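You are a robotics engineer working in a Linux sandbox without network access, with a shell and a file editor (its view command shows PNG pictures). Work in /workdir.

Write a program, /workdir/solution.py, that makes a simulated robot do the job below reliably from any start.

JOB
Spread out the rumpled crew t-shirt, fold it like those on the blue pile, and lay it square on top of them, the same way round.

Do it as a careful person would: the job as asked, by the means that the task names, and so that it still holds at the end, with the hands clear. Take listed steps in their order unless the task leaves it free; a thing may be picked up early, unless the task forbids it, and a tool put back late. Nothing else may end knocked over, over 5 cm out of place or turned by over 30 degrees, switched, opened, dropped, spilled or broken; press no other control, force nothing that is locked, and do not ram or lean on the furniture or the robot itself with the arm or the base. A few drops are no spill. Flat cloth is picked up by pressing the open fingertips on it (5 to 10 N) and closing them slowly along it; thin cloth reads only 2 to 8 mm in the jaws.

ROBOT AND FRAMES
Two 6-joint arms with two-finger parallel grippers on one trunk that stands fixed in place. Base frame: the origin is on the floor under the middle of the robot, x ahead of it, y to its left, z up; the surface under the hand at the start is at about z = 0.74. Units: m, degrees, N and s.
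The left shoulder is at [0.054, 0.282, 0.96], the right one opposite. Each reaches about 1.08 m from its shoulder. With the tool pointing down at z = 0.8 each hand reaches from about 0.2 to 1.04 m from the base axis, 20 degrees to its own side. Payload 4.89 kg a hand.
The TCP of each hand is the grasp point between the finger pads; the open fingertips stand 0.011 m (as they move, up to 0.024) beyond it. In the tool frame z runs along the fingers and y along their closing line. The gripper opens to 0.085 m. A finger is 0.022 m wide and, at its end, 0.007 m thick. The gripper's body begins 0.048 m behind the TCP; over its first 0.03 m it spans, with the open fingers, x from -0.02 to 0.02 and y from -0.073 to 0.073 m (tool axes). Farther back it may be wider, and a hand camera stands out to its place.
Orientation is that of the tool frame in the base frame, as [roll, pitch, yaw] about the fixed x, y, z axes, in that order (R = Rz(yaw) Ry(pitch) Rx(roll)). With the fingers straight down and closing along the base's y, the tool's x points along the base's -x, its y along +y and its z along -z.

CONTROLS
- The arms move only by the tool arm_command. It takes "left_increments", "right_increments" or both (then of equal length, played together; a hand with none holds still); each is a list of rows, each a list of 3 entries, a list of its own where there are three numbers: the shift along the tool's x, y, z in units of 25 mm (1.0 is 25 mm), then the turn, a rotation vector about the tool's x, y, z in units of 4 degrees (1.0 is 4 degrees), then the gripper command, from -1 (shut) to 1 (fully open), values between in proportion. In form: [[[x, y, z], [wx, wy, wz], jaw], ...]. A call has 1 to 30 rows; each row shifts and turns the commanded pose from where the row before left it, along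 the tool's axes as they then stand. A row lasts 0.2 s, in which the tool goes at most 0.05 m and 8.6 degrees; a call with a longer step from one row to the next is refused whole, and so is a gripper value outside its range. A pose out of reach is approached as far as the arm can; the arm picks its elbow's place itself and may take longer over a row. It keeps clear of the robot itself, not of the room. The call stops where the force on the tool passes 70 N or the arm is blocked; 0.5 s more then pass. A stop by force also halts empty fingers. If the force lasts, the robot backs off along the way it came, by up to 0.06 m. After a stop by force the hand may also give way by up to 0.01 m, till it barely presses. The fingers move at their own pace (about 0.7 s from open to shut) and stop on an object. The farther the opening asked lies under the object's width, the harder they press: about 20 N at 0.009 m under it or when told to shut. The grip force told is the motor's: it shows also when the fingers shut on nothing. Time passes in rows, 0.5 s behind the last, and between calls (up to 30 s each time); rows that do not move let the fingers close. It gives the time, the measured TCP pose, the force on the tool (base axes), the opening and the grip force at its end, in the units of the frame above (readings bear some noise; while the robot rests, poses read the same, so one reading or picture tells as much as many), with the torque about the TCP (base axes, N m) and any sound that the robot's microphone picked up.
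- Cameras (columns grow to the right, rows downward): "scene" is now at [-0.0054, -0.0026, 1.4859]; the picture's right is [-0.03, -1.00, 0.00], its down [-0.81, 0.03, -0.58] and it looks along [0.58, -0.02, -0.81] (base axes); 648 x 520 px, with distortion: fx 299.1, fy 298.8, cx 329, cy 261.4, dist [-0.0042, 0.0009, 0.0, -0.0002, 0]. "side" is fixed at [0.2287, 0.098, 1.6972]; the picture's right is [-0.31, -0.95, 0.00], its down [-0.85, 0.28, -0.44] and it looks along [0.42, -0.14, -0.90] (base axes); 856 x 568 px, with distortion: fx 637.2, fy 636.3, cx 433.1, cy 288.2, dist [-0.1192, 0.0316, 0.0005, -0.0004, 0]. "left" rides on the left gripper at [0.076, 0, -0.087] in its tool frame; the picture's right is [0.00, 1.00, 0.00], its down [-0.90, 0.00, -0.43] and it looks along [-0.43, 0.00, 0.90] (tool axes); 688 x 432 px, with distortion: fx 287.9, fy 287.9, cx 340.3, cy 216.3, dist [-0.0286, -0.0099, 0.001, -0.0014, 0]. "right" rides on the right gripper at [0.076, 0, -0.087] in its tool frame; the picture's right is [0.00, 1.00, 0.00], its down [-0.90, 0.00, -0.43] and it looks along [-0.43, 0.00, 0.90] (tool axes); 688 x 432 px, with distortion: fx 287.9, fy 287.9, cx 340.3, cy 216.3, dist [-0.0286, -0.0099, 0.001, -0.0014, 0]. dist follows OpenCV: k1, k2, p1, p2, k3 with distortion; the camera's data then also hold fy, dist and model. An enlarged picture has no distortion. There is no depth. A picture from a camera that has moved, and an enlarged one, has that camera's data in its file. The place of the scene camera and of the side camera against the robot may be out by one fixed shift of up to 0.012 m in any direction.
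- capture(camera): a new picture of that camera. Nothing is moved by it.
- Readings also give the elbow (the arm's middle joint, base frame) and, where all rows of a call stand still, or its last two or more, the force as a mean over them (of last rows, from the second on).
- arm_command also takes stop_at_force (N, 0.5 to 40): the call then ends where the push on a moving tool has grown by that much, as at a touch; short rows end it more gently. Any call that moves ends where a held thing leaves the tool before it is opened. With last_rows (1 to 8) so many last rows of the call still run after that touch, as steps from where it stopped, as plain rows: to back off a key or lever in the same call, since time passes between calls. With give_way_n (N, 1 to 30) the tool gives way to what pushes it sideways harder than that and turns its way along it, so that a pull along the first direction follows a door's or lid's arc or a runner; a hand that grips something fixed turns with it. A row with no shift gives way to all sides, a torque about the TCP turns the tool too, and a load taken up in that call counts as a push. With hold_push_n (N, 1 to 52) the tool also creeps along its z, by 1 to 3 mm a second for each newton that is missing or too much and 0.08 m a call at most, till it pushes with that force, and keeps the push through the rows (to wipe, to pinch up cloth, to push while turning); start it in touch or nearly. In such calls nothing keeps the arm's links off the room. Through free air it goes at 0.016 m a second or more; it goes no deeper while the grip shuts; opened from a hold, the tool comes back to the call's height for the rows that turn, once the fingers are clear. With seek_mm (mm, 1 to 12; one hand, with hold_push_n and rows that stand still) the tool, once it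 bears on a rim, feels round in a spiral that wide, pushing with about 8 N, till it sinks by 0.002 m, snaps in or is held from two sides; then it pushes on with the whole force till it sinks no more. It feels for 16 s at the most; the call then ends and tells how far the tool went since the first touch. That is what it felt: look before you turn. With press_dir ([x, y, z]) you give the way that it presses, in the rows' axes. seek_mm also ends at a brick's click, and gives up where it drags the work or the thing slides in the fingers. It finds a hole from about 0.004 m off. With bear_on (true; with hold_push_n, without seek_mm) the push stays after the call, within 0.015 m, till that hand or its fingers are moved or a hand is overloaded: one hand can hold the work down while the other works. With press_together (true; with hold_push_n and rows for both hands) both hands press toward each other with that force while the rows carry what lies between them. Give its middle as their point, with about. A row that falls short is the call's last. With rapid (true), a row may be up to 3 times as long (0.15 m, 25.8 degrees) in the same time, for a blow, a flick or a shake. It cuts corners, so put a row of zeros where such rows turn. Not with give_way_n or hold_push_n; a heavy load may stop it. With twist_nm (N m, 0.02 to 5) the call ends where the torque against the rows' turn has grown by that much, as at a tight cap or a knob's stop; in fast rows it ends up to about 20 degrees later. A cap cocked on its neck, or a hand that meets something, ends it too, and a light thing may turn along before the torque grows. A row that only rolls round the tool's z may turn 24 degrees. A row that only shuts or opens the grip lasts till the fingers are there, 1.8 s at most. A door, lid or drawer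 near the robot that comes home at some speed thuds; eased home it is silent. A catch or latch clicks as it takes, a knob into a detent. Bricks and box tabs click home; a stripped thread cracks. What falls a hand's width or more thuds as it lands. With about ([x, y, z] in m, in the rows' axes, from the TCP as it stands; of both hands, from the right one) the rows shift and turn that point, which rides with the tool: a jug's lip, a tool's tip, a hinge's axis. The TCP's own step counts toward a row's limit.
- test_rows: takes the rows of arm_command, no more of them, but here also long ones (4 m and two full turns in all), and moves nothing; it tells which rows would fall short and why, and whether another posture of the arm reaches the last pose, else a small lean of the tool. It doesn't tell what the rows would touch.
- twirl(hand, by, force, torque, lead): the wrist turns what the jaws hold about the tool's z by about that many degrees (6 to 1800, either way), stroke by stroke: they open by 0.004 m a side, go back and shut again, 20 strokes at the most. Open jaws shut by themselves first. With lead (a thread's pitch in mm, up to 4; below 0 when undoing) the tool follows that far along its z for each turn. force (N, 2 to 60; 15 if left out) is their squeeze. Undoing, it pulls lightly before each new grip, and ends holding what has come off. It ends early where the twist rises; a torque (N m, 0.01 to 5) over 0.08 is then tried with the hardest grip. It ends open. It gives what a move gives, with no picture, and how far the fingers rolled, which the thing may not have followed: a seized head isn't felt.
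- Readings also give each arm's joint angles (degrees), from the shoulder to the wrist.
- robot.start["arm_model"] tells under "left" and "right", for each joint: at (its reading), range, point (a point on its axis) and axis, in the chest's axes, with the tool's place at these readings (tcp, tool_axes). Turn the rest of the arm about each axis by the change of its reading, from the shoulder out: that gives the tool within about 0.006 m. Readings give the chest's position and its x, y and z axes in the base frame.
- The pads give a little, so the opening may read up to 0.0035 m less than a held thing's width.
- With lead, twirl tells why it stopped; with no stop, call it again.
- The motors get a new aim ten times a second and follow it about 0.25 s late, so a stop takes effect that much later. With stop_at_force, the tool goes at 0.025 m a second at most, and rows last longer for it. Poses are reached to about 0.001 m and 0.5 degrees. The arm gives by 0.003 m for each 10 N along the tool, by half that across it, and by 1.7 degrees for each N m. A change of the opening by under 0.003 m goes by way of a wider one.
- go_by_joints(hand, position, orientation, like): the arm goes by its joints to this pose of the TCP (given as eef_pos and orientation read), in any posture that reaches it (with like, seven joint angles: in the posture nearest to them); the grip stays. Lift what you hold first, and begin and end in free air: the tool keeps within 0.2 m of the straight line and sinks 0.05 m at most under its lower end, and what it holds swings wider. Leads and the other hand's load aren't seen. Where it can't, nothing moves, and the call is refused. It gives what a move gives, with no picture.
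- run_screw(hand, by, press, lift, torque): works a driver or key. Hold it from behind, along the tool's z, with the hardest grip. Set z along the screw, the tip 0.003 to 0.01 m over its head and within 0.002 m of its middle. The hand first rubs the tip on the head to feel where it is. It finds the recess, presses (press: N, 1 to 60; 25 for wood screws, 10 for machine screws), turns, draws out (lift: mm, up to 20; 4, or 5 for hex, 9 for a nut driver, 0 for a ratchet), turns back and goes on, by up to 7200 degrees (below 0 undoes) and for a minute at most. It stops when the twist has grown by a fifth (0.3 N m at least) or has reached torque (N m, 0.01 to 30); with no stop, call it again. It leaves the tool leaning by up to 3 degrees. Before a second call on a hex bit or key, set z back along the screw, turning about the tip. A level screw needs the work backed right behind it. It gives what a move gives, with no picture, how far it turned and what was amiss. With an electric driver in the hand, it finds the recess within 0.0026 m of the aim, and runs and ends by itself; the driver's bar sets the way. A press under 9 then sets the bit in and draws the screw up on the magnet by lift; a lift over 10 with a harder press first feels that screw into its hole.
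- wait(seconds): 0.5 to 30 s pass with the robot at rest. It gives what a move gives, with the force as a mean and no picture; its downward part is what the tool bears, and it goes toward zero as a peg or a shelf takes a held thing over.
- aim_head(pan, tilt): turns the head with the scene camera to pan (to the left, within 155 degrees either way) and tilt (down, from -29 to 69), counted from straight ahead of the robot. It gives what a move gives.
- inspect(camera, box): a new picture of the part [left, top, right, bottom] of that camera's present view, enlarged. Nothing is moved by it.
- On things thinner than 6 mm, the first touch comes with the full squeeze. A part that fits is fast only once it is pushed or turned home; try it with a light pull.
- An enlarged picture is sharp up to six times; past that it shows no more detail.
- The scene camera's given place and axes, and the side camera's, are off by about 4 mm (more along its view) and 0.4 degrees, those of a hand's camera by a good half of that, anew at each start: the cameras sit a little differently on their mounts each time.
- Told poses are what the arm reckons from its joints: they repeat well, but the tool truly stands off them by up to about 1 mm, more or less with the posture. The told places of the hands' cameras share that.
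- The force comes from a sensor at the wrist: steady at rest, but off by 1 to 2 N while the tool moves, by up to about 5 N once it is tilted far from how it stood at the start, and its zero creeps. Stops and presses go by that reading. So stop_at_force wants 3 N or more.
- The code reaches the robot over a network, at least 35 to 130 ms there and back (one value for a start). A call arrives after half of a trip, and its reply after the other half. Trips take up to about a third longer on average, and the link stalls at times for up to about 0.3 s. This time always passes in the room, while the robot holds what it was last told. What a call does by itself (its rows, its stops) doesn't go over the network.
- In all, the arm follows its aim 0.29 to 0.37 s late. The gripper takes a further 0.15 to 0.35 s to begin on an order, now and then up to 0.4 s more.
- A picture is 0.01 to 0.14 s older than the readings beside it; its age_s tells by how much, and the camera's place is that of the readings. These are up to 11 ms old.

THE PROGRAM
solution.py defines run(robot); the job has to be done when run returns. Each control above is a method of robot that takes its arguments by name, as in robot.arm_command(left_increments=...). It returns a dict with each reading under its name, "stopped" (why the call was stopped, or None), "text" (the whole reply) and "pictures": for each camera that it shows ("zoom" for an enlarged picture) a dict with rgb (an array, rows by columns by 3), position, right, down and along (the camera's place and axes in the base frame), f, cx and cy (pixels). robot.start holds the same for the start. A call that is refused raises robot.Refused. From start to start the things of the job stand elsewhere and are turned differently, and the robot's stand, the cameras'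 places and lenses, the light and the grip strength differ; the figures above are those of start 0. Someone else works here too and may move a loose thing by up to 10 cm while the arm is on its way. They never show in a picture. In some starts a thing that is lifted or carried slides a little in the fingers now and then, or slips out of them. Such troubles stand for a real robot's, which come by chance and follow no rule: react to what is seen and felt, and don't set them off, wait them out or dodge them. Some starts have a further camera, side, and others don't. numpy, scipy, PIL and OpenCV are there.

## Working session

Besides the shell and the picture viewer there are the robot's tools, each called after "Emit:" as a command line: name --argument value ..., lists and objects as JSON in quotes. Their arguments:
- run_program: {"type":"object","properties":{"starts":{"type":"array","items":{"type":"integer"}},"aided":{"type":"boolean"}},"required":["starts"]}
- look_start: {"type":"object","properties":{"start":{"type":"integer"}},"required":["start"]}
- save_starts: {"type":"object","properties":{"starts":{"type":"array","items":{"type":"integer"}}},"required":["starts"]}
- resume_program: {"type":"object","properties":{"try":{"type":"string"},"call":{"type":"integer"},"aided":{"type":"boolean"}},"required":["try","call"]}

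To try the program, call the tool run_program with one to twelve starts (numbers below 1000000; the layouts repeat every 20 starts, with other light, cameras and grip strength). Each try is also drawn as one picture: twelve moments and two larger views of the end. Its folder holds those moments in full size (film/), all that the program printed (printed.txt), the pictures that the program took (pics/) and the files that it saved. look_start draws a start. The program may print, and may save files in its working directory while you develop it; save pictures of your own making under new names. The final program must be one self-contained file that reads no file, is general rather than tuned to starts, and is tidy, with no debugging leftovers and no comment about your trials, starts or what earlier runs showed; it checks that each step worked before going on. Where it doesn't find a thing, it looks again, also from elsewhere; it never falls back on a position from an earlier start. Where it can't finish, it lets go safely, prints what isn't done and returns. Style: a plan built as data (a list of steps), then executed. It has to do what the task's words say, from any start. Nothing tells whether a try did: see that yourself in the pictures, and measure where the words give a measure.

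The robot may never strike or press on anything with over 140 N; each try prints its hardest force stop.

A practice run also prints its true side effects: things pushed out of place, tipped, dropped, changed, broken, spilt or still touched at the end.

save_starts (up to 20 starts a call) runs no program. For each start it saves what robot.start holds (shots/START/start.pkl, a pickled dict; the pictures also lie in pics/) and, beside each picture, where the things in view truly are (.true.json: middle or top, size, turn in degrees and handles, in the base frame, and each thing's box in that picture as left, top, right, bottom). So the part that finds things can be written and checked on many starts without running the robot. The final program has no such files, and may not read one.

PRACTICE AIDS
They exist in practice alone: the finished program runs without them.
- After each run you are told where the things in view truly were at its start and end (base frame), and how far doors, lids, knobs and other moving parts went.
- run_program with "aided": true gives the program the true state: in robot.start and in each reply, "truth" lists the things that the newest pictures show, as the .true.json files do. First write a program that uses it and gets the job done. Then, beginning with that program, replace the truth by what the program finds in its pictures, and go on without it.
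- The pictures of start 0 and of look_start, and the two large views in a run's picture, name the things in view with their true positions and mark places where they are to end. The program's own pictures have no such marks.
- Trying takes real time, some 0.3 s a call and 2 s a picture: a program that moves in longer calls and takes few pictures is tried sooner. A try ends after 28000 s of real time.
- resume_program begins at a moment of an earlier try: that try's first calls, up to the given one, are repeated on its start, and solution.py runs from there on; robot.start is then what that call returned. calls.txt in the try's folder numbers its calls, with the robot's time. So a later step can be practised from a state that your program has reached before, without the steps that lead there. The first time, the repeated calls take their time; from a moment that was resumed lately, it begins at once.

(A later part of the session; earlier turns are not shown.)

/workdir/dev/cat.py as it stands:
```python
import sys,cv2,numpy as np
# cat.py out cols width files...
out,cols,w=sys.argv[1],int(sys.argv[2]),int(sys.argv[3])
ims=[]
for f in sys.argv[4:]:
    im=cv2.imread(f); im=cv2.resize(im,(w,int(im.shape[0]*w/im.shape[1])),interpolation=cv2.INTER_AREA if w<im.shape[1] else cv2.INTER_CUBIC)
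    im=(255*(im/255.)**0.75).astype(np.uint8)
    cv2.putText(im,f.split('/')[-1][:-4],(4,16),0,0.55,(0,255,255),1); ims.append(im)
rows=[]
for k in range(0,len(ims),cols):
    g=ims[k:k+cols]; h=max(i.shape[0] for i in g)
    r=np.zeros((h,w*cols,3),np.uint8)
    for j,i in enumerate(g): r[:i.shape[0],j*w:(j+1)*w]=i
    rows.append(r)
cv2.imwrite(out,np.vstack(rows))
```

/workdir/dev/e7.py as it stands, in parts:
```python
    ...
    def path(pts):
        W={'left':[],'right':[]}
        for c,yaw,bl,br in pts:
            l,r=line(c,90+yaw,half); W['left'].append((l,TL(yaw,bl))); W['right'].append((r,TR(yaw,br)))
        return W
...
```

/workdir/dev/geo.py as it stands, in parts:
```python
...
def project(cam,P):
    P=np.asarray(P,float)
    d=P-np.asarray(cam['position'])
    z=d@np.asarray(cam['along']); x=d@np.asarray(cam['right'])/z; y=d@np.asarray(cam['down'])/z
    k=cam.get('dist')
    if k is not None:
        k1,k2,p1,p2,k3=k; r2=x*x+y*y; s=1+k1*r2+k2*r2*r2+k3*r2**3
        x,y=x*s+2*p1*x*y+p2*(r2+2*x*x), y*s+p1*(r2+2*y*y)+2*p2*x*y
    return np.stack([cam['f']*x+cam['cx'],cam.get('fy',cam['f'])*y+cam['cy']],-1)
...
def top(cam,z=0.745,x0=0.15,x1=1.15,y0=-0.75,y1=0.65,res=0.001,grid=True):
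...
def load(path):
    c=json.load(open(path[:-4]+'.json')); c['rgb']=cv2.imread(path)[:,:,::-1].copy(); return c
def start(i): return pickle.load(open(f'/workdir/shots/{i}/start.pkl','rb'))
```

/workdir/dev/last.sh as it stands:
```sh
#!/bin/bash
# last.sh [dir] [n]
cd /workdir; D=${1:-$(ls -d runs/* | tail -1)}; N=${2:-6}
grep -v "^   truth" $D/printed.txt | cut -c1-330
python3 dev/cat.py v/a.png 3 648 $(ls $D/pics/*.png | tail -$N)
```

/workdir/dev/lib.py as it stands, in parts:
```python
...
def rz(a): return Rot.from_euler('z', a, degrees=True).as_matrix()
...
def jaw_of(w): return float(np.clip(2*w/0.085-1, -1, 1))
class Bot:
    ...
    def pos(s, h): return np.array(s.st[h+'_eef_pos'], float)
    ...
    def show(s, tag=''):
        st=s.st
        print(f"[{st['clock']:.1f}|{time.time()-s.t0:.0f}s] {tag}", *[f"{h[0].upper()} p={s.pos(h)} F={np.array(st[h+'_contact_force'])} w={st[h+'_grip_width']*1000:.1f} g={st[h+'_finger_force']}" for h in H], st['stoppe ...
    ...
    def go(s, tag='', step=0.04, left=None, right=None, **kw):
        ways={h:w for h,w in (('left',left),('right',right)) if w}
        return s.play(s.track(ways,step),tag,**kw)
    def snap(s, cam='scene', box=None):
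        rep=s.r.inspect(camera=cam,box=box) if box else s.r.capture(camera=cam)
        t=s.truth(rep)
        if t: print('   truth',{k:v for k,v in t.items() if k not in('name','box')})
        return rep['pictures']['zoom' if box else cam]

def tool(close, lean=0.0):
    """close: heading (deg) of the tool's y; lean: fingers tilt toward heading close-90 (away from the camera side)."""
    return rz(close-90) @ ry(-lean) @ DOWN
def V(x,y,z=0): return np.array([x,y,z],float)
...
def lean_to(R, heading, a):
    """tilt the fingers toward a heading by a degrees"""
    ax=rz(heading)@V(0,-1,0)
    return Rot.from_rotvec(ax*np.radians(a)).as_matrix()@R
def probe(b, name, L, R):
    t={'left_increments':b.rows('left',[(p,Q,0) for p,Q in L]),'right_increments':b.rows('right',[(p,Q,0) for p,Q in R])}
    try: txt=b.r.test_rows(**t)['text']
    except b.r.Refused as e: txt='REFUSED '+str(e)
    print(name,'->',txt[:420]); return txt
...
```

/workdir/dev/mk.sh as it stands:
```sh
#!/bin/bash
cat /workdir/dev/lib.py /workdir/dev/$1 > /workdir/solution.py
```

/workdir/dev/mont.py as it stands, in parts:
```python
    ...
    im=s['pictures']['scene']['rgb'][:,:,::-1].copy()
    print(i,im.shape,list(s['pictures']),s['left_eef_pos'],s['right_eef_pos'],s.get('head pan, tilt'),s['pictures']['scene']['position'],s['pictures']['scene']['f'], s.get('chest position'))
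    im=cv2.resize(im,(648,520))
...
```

View /workdir/v/a.png

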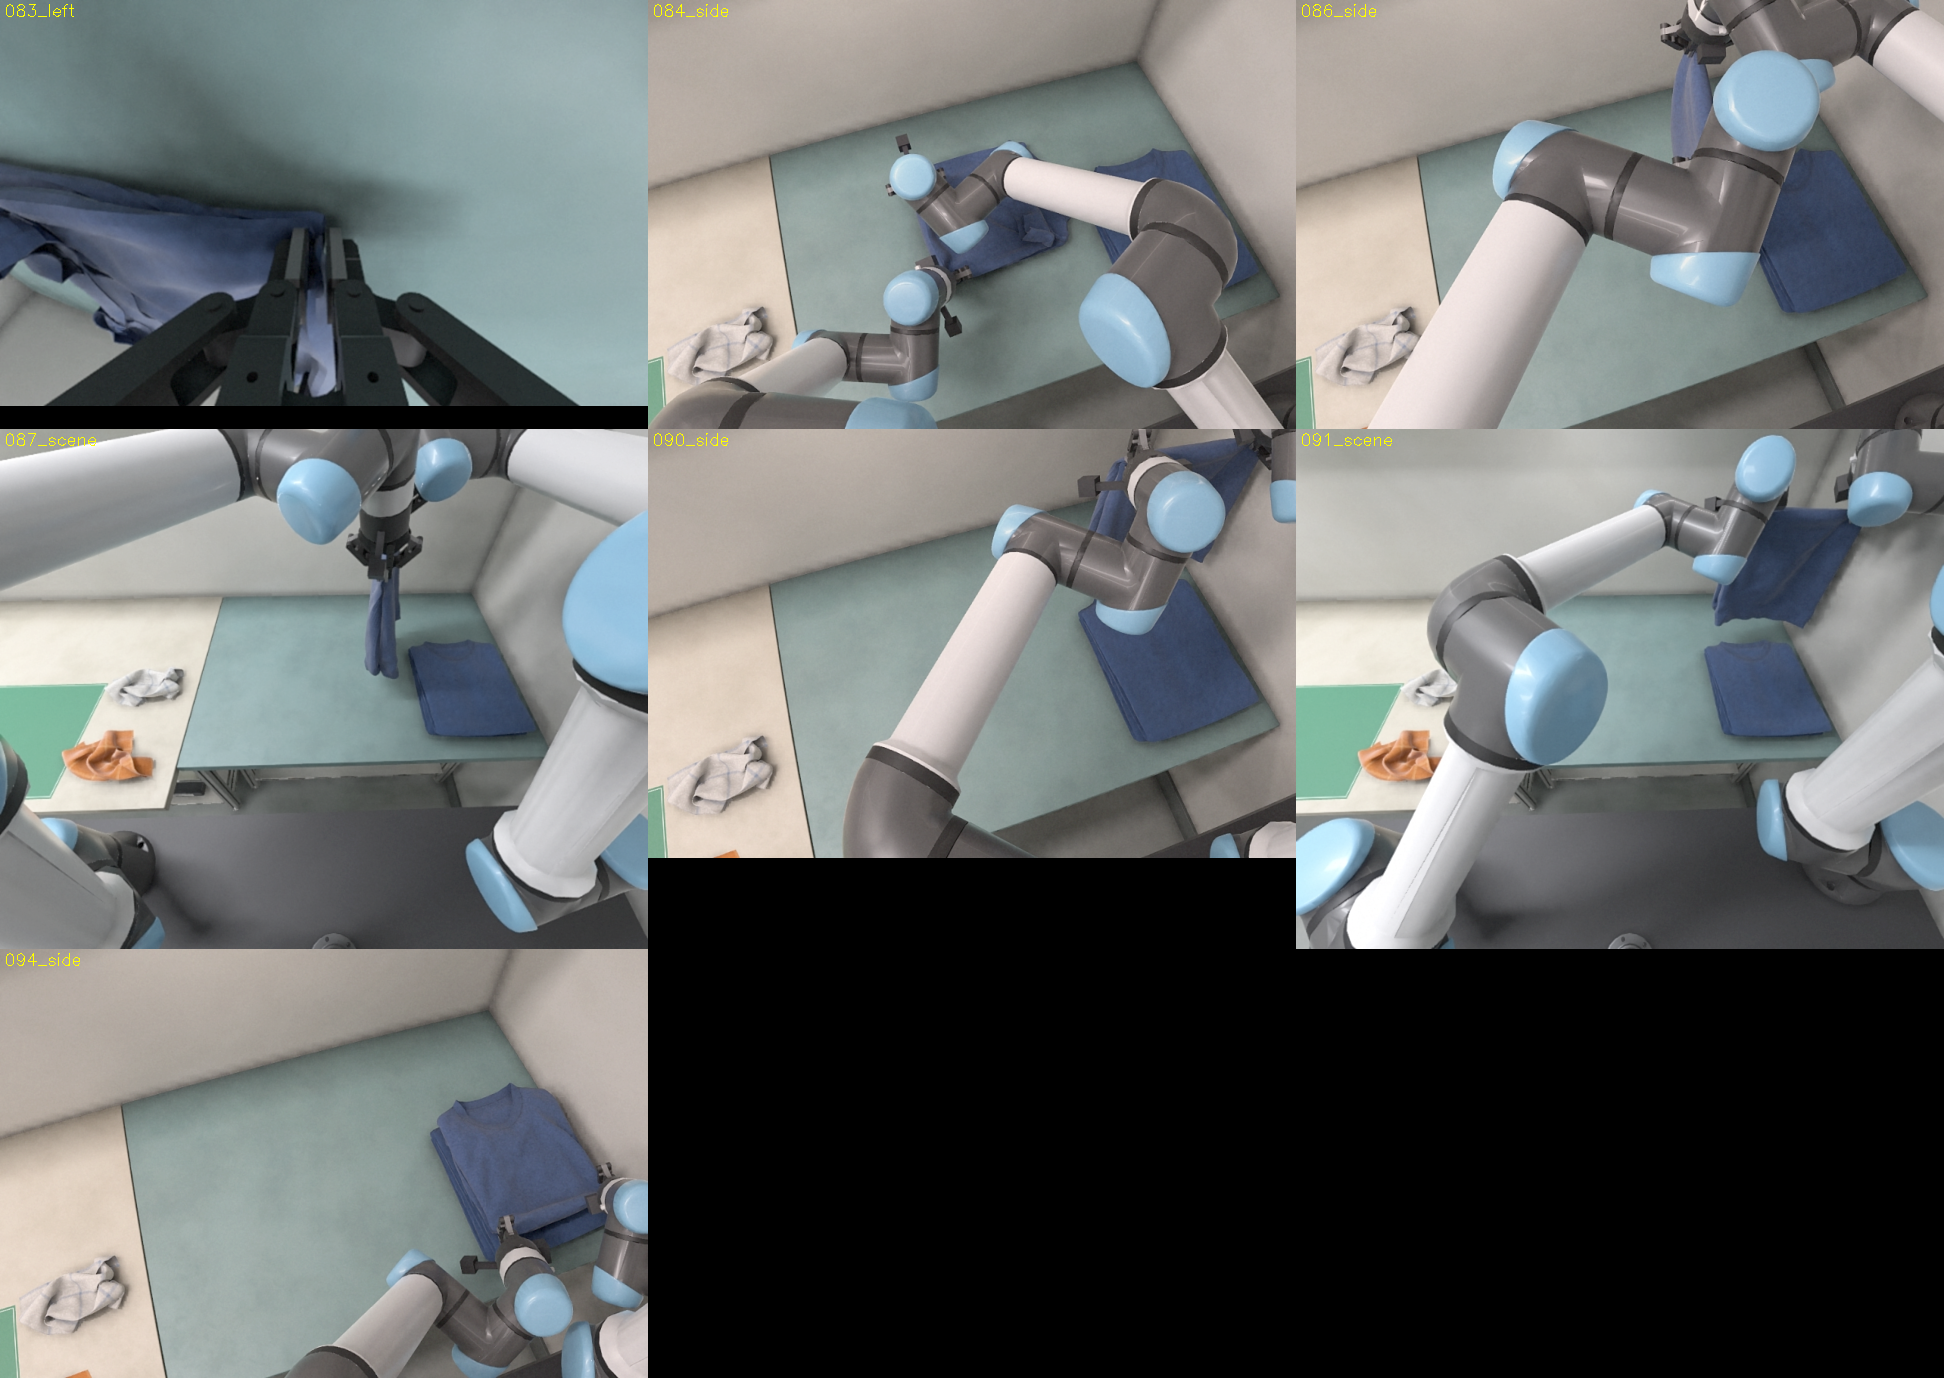

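```bash
cd /workdir; tail -5 runs/011_start0/calls.txt; cat > dev/e9.py <<'E'
def run(robot):
    b=Bot(robot); b.show('start')
    def TL(yaw,be): return rz(yaw)@lean_to(tool(90,20),-90,be)
    def TR(yaw,be): return rz(yaw)@lean_to(tool(270,-28),-90,be)
    for x in (0.39,0.37,0.35,0.33):
        for be in (-15,-10,-5,0,5,10):
            probe(b,f'{x} {be}',[(V(x,-0.3,0.805),TL(-90,-35))],[(V(x,-0.538,0.805),TR(-90,be))])
    b.go('lay',left=[(V(0.385,-0.3,0.815),TL(-90,-35)),(V(0.37,-0.3,0.805),)],right=[(V(0.395,-0.538,0.82),TR(-90,0)),(V(0.375,-0.538,0.805),TR(-90,5))],step=0.02); b.snap('side')
    b.go('open',left=[(None,None,jaw_of(.035),1),(b.pos('left')+[-0.035,0,0.02],),(b.pos('left')+[-0.035,0,0.12],)],right=[(None,None,jaw_of(.035),1),(b.pos('right')+[-0.02,0,0.03],TR(-90,10)),(b.pos('right')+[-0.02,0,0.12],)])
    b.snap('side')
    b.go('park',left=[(V(0.5,0.0,0.95),tool(45,0)),(V(0.6,0.2,1.0),tool(90,0))],right=[(V(0.45,-0.4,1.0),tool(180,0)),(V(0.7,-0.1,1.1),tool(90,0))])
    b.snap('scene',[370,170,570,330]); b.snap('side')
    b.go('look',right=[(V(0.75,-0.15,0.86),tool(0,-60))]) if 0 else None
E
dev/mk.sh e9.py
```

```text
66 131.3 s capture
67 131.3 s capture
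68 131.4 s test_rows
69 136.3 s arm_command
70 136.4 s capture
```

Emit:
resume_program --try "011_start0" --call 70 --aided true

```text
start 0: the program crashed; ended at 143 s after 28 calls; force stops 0; side effects: crew tee is still touched; picture: runs/012_start0/film.png
truly, at the start (base frame, m): blue t-shirt middle [0.482, 0.02, 0.754], its own corners (two of the hem, then the upper outer ends) [[0.736, -0.156, 0.746], [0.694, 0.237, 0.741], [0.343, 0.274, 0.746], [0.363, -0.187, 0.745]], the middle of its top edge [0.363, 0.033, 0.776], 44% lying open; folded blue t-shirt middle [0.532, -0.419, 0.769], turned -89.0 degrees; folded blue t-shirt middle [0.549, -0.414, 0.749], turned -91.0 degrees; white wiping cloth middle [0.554, 0.527, 0.758], its own corners [[0.595, 0.443, 0.741], [0.518, 0.48, 0.741], [0.507, 0.527, 0.741], [0.59, 0.657, 0.741]], 30% lying open
truly, at the end (base frame, m): blue t-shirt middle [0.506, -0.437, 0.791], its own corners (two of the hem, then the upper outer ends) [[0.67, -0.34, 0.782], [0.656, -0.542, 0.784], [0.563, -0.422, 0.802], [0.567, -0.463, 0.785]], the middle of its top edge [0.688, -0.431, 0.781], 29% lying open; folded blue t-shirt middle [0.519, -0.421, 0.769], turned -90.0 degrees; folded blue t-shirt middle [0.537, -0.417, 0.749], turned -92.0 degrees
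w 1: the arm would meet the other arm; short by 0.028 m and 0.0 degrees; no clear posture reaches the last pose from here; it does with the tool turned by [3.0, 14.0, -4.0] degrees about the base axes)
0.33 10 -> left hand would fall short: row 1 (row 1: the arm would meet the other arm; short by 0.027 m and 0.0 degrees; no clear posture reaches the last pose from here; it does with the tool turned by [3.0, 14.0, -4.0] degrees about the base axes)
[139.3|54s] lay L p=[ 0.37  -0.299  0.809] F=[1.7 1.5 5.3] w=8.1 g=19.5 R p=[ 0.379 -0.539  0.814] F=[11.2 -0.5 22.1] w=9.3 g=19.5 
   truth {'centre': [0.508, -0.436, 0.792], 'corners': [[0.374, -0.292, 0.804], [0.373, -0.577, 0.788], [0.662, -0.577, 0.787], [0.667, -0.299, 0.805]], 'top_z': 0.818, 'own_corners': [[0.671, -0.339, 0.782], [0.658, -0.54, 0.784], [0.563, -0.422, 0.803], [0.568, -0.463, 0.785]], 'lies_open': 0.28, 'neck': [0.69, -0.43, 0.781]}
[142.8|99s] open L p=[ 0.35  -0.3    0.816] F=[-0.2  1.7 -0.5] w=35.7 g=0.0 R p=[ 0.356 -0.538  0.835] F=[ 1.3 -0.3 -0.3] w=35.1 g=0.1  !!left  row 3 (row 3: the arm would meet the other arm; short by 0.018 m and 0.0 degrees)
   truth {'centre': [0.505, -0.437, 0.791], 'corners': [[0.351, -0.578, 0.797], [0.66, -0.578, 0.786], [0.666, -0.301, 0.805], [0.364, -0.295, 0.803]], 'top_z': 0.816, 'own_corners': [[0.67, -0.34, 0.782], [0.656, -0.542, 0.784], [0.563, -0.422, 0.802], [0.567, -0.463, 0.785]], 'lies_open': 0.29, 'neck': [0.688, -0.431, 0.781]}
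Traceback (most recent call last):
  File "solution.py", line 116, in run
    b.go('open',left=[(None,None,jaw_of(.035),1),(b.pos('left')+[-0.035,0,0.02],),(b.pos('left')+[-0.035,0,0.12],)],right=[(None,None,jaw_of(.035),1),(b.pos('right')+[-0.02,0,0.03],TR(-90,10)),(b.pos('right')+[-0.02,0,0.12],)])
    ~~~~^^^^^^^^^^^^^^^^^^^^^^^^^^^^^^^^^^^^^^^^^^^^^^^^^^^^^^^^^^^^^^^^^^^^^^^^^^^^^^^^^^^^^^^^^^^^^^^^^^^^^^^^^^^^^^^^^^^^^^^^^^^^^^^^^^^^^^^^^^^^^^^^^^^^^^^^^^^^^^^^^^^^^^^^^^^^^^^^^^^^^^^^^^^^^^^^^^^^^^^^^^^^^^^^^^^^^^^^^^^
  File "solution.py", line 62, in go
    return s.play(s.track(ways,step),tag,**kw)
           ~~~~~~^^^^^^^^^^^^^^^^^^^^^^^^^^^^^
  File "solution.py", line 40, in play
    s.snap('side'); raise SystemError('short')
                    ^^^^^^^^^^^^^^^^^^^^^^^^^^
SystemError: short
```

```bash
cd /workdir; dev/last.sh runs/012_start0 4 | cut -c1-170; tail -1 runs/012_start0/printed.txt
```

```text
[136.4|0s] start L p=[ 0.395 -0.299  0.824] F=[ 0.2  1.  -0.4] w=7.2 g=16.5 R p=[ 0.404 -0.536  0.836] F=[ 0.8 -0.2 -0.3] w=8.1 g=16.4 
0.39 -15 -> right hand would fall short: row 1 (row 1: the arm would meet the robot's body; short by 0.028 m and 4.0 degrees; no clear posture reaches the last pose from 
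0.39 -10 -> every row is in reach
0.39 -5 -> every row is in reach
0.39 0 -> every row is in reach
0.39 5 -> every row is in reach
0.39 10 -> every row is in reach
0.37 -15 -> right hand would fall short: row 1 (row 1: the arm would meet the robot's body; short by 0.046 m and 5.0 degrees; no clear posture reaches the last pose from 
0.37 -10 -> right hand would fall short: row 1 (row 1: the arm would meet the robot's body; short by 0.043 m and 9.0 degrees; no clear posture reaches the last pose from 
0.37 -5 -> every row is in reach
0.37 0 -> every row is in reach
0.37 5 -> every row is in reach
0.37 10 -> every row is in reach
0.35 -15 -> left hand would fall short: row 1 (row 1: the arm would meet the other arm; short by 0.009 m and 0.0 degrees; no clear posture reaches the last pose from here
right hand would fall short: row 1 (row 1: the arm would meet the robot's body; short by 0.062 m and 4.0 degrees; another posture of the arm reaches the last pose)
0.35 -10 -> left hand would fall short: row 1 (row 1: the arm would meet the other arm; short by 0.009 m and 0.0 degrees; no clear posture reaches the last pose from here
right hand would fall short: row 1 (row 1: the arm would meet the robot's body; short by 0.062 m and 10.0 degrees; no clear posture reaches the last pose from here; it do
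0.35 -5 -> left hand would fall short: row 1 (row 1: the arm would meet the other arm; short by 0.009 m and 0.0 degrees; no clear posture reaches the last pose from here;
right hand would fall short: row 1 (row 1: the arm would meet the robot's body; short by 0.061 m and 14.0 degrees; no clear posture reaches the last pose from here; it do
0.35 0 -> left hand would fall short: row 1 (row 1: the arm would meet the other arm; short by 0.007 m and 0.0 degrees; no clear posture reaches the last pose from here; 
0.35 5 -> left hand would fall short: row 1 (row 1: the arm would meet the other arm; short by 0.005 m and 0.0 degrees; no clear posture reaches the last pose from here; 
0.35 10 -> left hand would fall short: row 1 (row 1: the arm would meet the other arm; short by 0.003 m and 0.0 degrees; no clear posture reaches the last pose from here;
0.33 -15 -> left hand would fall short: row 1 (row 1: the arm would meet the other arm; short by 0.029 m and 0.0 degrees; no clear posture reaches the last pose from here
right hand would fall short: row 1 (row 1: the arm would meet the robot's body; short by 0.08 m and 4.0 degrees; another posture of the arm reaches the last pose)
0.33 -10 -> left hand would fall short: row 1 (row 1: the arm would meet the other arm; short by 0.029 m and 0.0 degrees; no clear posture reaches the last pose from here
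right hand would fall short: row 1 (row 1: the arm would meet the robot's body; short by 0.08 m and 10.0 degrees; another posture of the arm reaches the last pose)
0.33 -5 -> left hand would fall short: row 1 (row 1: the arm would meet the other arm; short by 0.029 m and 0.0 degrees; no clear posture reaches the last pose from here;
right hand would fall short: row 1 (row 1: the arm would meet the robot's body; short by 0.08 m and 14.0 degrees; no clear posture reaches the last pose from here; it doe
0.33 0 -> left hand would fall short: row 1 (row 1: the arm would meet the other arm; short by 0.029 m and 0.0 degrees; no clear posture reaches the last pose from here; 
right hand would fall short: row 1 (row 1: the arm would meet the robot's body; short by 0.079 m and 19.0 degrees; no clear posture reaches the last pose from here; it do
0.33 5 -> left hand would fall short: row 1 (row 1: the arm would meet the other arm; short by 0.028 m and 0.0 degrees; no clear posture reaches the last pose from here; 
0.33 10 -> left hand would fall short: row 1 (row 1: the arm would meet the other arm; short by 0.027 m and 0.0 degrees; no clear posture reaches the last pose from here;
[139.3|54s] lay L p=[ 0.37  -0.299  0.809] F=[1.7 1.5 5.3] w=8.1 g=19.5 R p=[ 0.379 -0.539  0.814] F=[11.2 -0.5 22.1] w=9.3 g=19.5 
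[142.8|99s] open L p=[ 0.35  -0.3    0.816] F=[-0.2  1.7 -0.5] w=35.7 g=0.0 R p=[ 0.356 -0.538  0.835] F=[ 1.3 -0.3 -0.3] w=35.1 g=0.1  !!left  row 3 (row 3: the arm woul
Traceback (most recent call last):
  File "solution.py", line 116, in run
    b.go('open',left=[(None,None,jaw_of(.035),1),(b.pos('left')+[-0.035,0,0.02],),(b.pos('left')+[-0.035,0,0.12],)],right=[(None,None,jaw_of(.035),1),(b.pos('right')+[-0.
    ~~~~^^^^^^^^^^^^^^^^^^^^^^^^^^^^^^^^^^^^^^^^^^^^^^^^^^^^^^^^^^^^^^^^^^^^^^^^^^^^^^^^^^^^^^^^^^^^^^^^^^^^^^^^^^^^^^^^^^^^^^^^^^^^^^^^^^^^^^^^^^^^^^^^^^^^^^^^^^^^^^^^^^
  File "solution.py", line 62, in go
    return s.play(s.track(ways,step),tag,**kw)
           ~~~~~~^^^^^^^^^^^^^^^^^^^^^^^^^^^^^
  File "solution.py", line 40, in play
    s.snap('side'); raise SystemError('short')
                    ^^^^^^^^^^^^^^^^^^^^^^^^^^
SystemError: short
SystemError: short
```

View /workdir/v/a.png

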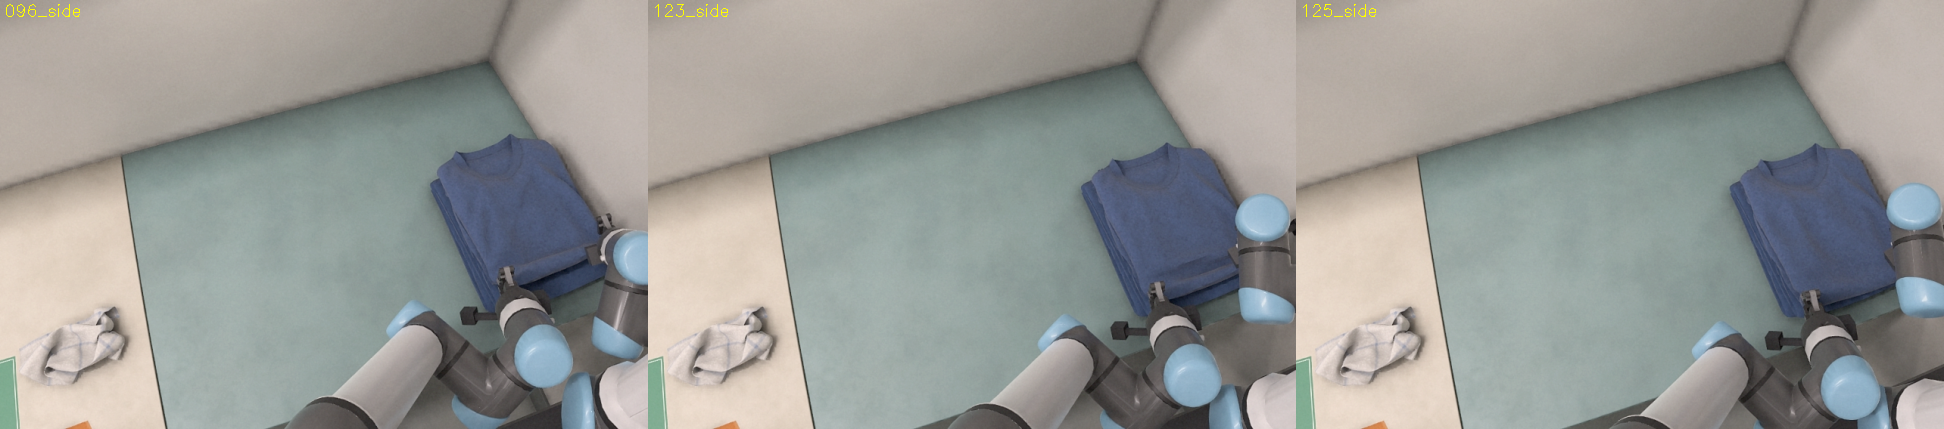

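```bash
cd /workdir/dev; cat > /tmp/t1.py <<'E'
import sys; sys.path.insert(0,'/workdir/dev')
from geo import *; import glob
ims=[]
for i in range(20):
    s=start(i); t=json.load(open(glob.glob(f'/workdir/shots/{i}/pics/*scene.true.json')[0]))['things']
    sh=[x for x in t if x['name']=='blue t-shirt'][0]; pl=[x for x in t if x['name'].startswith('folded')]
    print(i,[ (p['centre'],p['yaw']) for p in pl], 'hem',[c[:2] for c in sh['own_corners'][:2]], s['head pan, tilt'], np.round(s['pictures']['scene']['position'],3), round(s['pictures']['scene']['f']), s['pictures']['scene']['rgb'].shape, 'side' in s['pictures'])
    dx=round((pl[0]['centre'][0]-0.532)/0.05)*0.05
    im=top(s['pictures']['scene'],0.745,0.2+dx,1.05+dx,-0.7,0.5,0.0025,False)
    for c in sh['own_corners'][:2]: cv2.circle(im,(int((0.5-c[1])/0.0025),int((1.05+dx-c[0])/0.0025)),3,(0,0,255),1)
    cv2.putText(im,str(i),(5,20),0,0.7,(0,255,255),2); ims.append(im[:340,:480])
cv2.imwrite('/workdir/v/b.png',np.vstack([np.hstack(ims[k:k+4]) for k in range(0,20,4)]))
E
python3 /tmp/t1.py
```

```text
0 [([0.532, -0.419, 0.769], -89.0), ([0.549, -0.414, 0.749], -91.0)] hem [[0.736, -0.156], [0.694, 0.237]] [-1.9, 54.2] [-0.005 -0.003  1.486] 299 (520, 648, 3) True
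1 [([0.532, -0.419, 0.769], -89.0), ([0.549, -0.414, 0.749], -91.0)] hem [[0.768, -0.182], [0.813, 0.21]] [10.4, 51.9] [-0.004  0.015  1.489] 276 (520, 648, 3) True
2 [([0.582, -0.469, 0.769], -89.0), ([0.599, -0.464, 0.749], -91.0)] hem [[0.773, -0.219], [0.774, 0.175]] [-0.7, 51.8] [-3.000e-03 -1.000e-03  1.489e+00] 265 (520, 648, 3) True
3 [([0.732, -0.419, 0.769], -89.0), ([0.749, -0.414, 0.749], -91.0)] hem [[0.943, -0.148], [0.906, 0.244]] [7.0, 47.2] [0.002 0.011 1.496] 297 (520, 648, 3) True
4 [([0.532, -0.419, 0.769], -89.0), ([0.549, -0.414, 0.749], -91.0)] hem [[0.784, -0.167], [0.753, 0.227]] [9.3, 52.8] [-0.005  0.013  1.488] 328 (520, 648, 3) True
5 [([0.532, -0.419, 0.769], -89.0), ([0.549, -0.414, 0.749], -91.0)] hem [[0.831, -0.143], [0.781, 0.248]] [1.9, 50.0] [-0.     0.003  1.492] 276 (520, 648, 3) True
6 [([0.532, -0.419, 0.769], -89.0), ([0.549, -0.414, 0.749], -91.0)] hem [[0.787, -0.171], [0.793, 0.224]] [7.6, 51.4] [-0.003  0.011  1.49 ] 271 (520, 648, 3) True
7 [([0.632, -0.419, 0.769], -89.0), ([0.649, -0.414, 0.749], -91.0)] hem [[0.848, -0.161], [0.88, 0.232]] [10.1, 49.4] [-1.000e-03  1.500e-02  1.493e+00] 323 (520, 648, 3) True
8 [([0.632, -0.419, 0.769], -89.0), ([0.649, -0.414, 0.749], -91.0)] hem [[0.879, -0.206], [0.846, 0.188]] [1.3, 48.4] [1.000e-03 2.000e-03 1.494e+00] 309 (520, 648, 3) True
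9 [([0.532, -0.419, 0.769], -89.0), ([0.549, -0.414, 0.749], -91.0)] hem [[0.779, -0.148], [0.751, 0.246]] [-1.3, 50.8] [-1.000e-03 -2.000e-03  1.491e+00] 340 (520, 648, 3) True
10 [([0.532, -0.419, 0.769], -89.0), ([0.549, -0.414, 0.749], -91.0)] hem [[0.825, -0.131], [0.744, 0.256]] [-3.4, 51.8] [-0.003 -0.005  1.489] 265 (520, 648, 3) True
11 [([0.532, -0.419, 0.769], -89.0), ([0.549, -0.414, 0.749], -91.0)] hem [[0.77, -0.168], [0.764, 0.226]] [2.8, 51.6] [-0.002  0.004  1.49 ] 257 (520, 648, 3) True
12 [([0.582, -0.469, 0.769], -89.0), ([0.599, -0.464, 0.749], -91.0)] hem [[0.829, -0.256], [0.796, 0.138]] [-8.1, 50.5] [-0.002 -0.012  1.491] 282 (520, 648, 3) True
13 [([0.532, -0.469, 0.769], -89.0), ([0.549, -0.464, 0.749], -91.0)] hem [[0.779, -0.256], [0.746, 0.138]] [-10.8, 53.6] [-0.006 -0.015  1.487] 274 (520, 648, 3) True
14 [([0.532, -0.419, 0.769], -89.0), ([0.549, -0.414, 0.749], -91.0)] hem [[0.838, -0.071], [0.702, 0.299]] [2.8, 52.3] [-0.003  0.004  1.489] 259 (520, 648, 3) True
15 [([0.582, -0.419, 0.769], -89.0), ([0.599, -0.414, 0.749], -91.0)] hem [[0.874, -0.176], [0.846, 0.217]] [3.3, 47.7] [0.002 0.005 1.496] 324 (520, 648, 3) True
16 [([0.532, -0.419, 0.769], -89.0), ([0.549, -0.414, 0.749], -91.0)] hem [[0.739, -0.153], [0.754, 0.241]] [2.8, 54.0] [-0.005  0.004  1.486] 265 (520, 648, 3) True
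17 [([0.532, -0.419, 0.769], -89.0), ([0.549, -0.414, 0.749], -91.0)] hem [[0.774, -0.179], [0.741, 0.214]] [3.2, 52.1] [-0.003  0.005  1.489] 287 (520, 648, 3) True
18 [([0.532, -0.469, 0.769], -89.0), ([0.549, -0.464, 0.749], -91.0)] hem [[0.815, -0.167], [0.756, 0.223]] [-0.9, 51.3] [-2.00e-03 -1.00e-03  1.49e+00] 342 (520, 648, 3) True
19 [([0.532, -0.419, 0.769], -89.0), ([0.549, -0.414, 0.749], -91.0)] hem [[0.803, -0.174], [0.773, 0.223]] [1.2, 51.3] [-0.002  0.002  1.49 ] 257 (520, 648, 3) True
```

View /workdir/v/b.png

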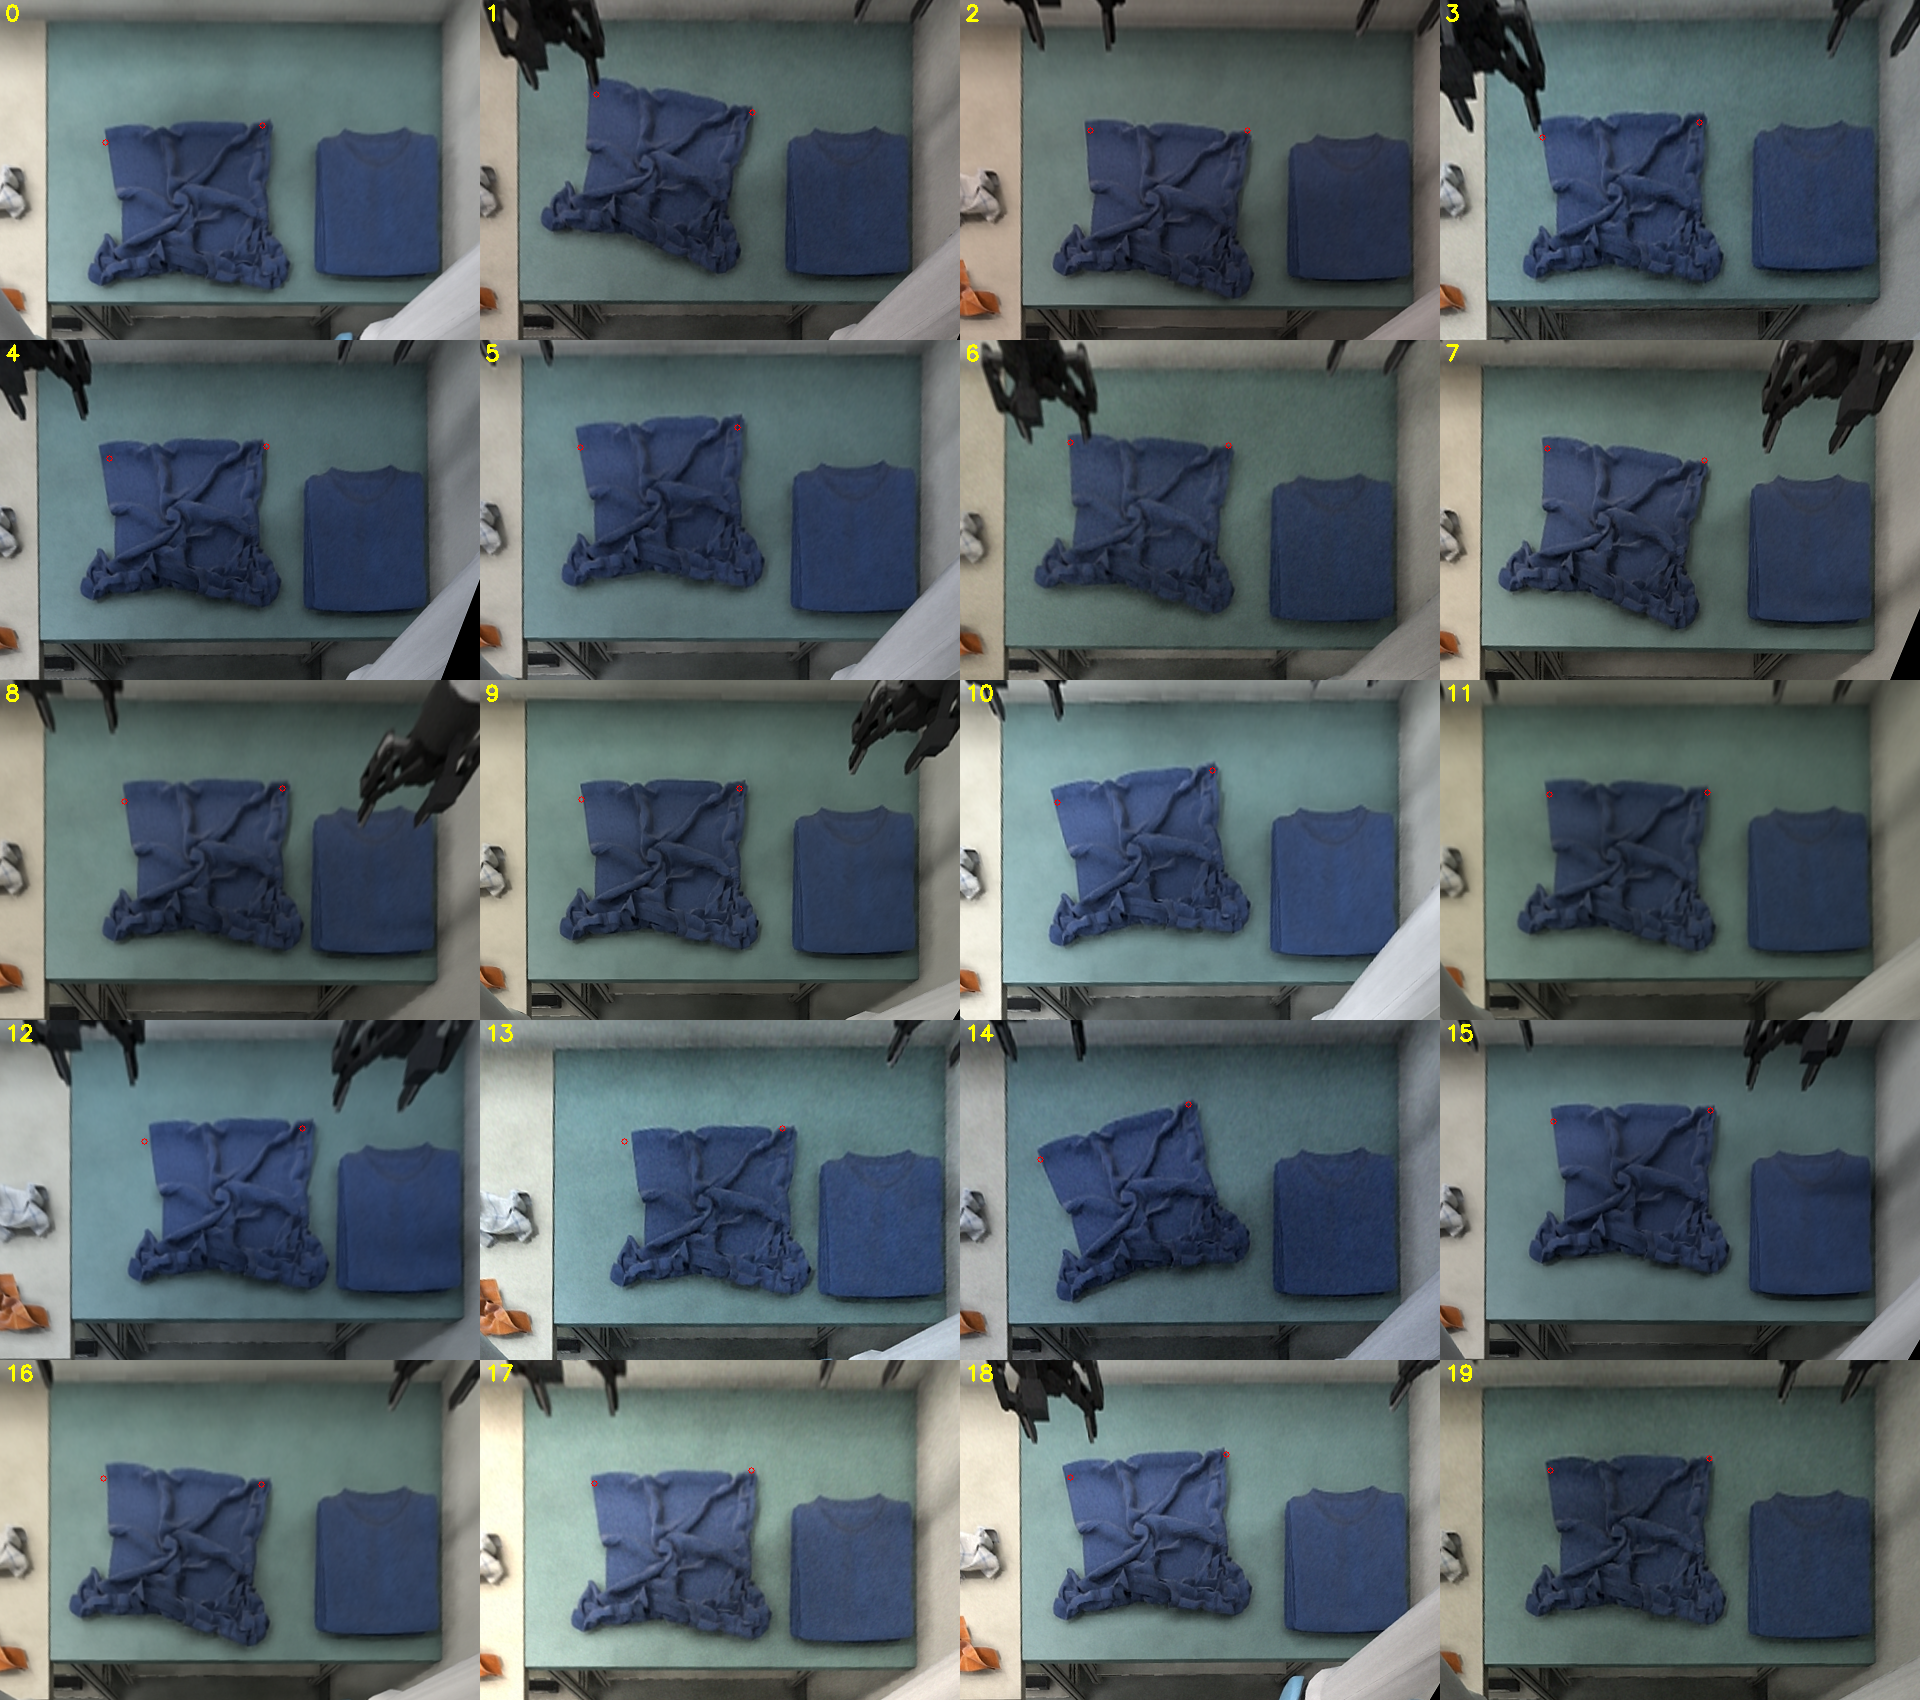

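```bash
cd /workdir/dev; ls ../runs/004_start0/pics ../runs/004_start4/pics ../runs/007_start0/pics | grep zoom.png; python3 - <<'E'
import sys,glob; sys.path.insert(0,'/workdir/dev')
from geo import *
fs=[sorted(glob.glob(f'/workdir/runs/{d}/pics/*zoom.png'))[k] for d,k in (('004_start0',-1),('004_start4',-1),('007_start0',-1),('008_start0',0))]
ims=[top(load(f),0.745,0.22,1.04,-0.45,0.52,0.001) for f in fs]
cv2.imwrite('/workdir/v/b.png',np.vstack([np.hstack(ims[:2]),np.hstack(ims[2:])]))
E
grep truth ../runs/004_start0/printed.txt | tail -1;  grep truth ../runs/007_start0/printed.txt | tail -1; grep truth ../runs/008_start0/printed.txt | head -2|tail -1
```

```text
018_zoom.png
018_zoom.png
046_zoom.png
   truth {'centre': [0.622, 0.05, 0.744], 'corners': [[0.438, 0.354, 0.76], [0.422, -0.246, 0.747], [0.975, -0.184, 0.742], [0.963, 0.273, 0.766]], 'top_z': 0.768, 'own_corners': [[0.968, -0.172, 0.742], [0.961, 0.273, 0.741], [0.43, 0.315, 0.749], [0.415, -0.223, 0.744]], 'lies_open': 0.89, 'neck': [0.305, 0.064, 0.744]}
   truth {'centre': [0.639, 0.069, 0.744], 'corners': [[0.449, 0.43, 0.745], [0.332, -0.102, 0.749], [0.821, -0.218, 0.755], [0.807, 0.436, 0.749]], 'top_z': 0.771, 'own_corners': [[0.454, 0.426, 0.757], [0.729, 0.392, 0.745], [0.628, -0.104, 0.753], [0.332, -0.102, 0.749]], 'lies_open': 0.78, 'neck': [0.683, -0.243, 0.743]}
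   truth {'centre': [0.676, 0.072, 0.747], 'corners': [[0.538, 0.433, 0.754], [0.549, -0.212, 0.755], [0.813, -0.214, 0.754], [0.795, 0.437, 0.749]], 'top_z': 0.78, 'own_corners': [[0.635, 0.42, 0.749], [0.718, 0.393, 0.745], [0.62, -0.101, 0.746], [0.746, -0.101, 0.754]], 'lies_open': 0.54, 'neck': [0.676, -0.238, 0.742]}
```

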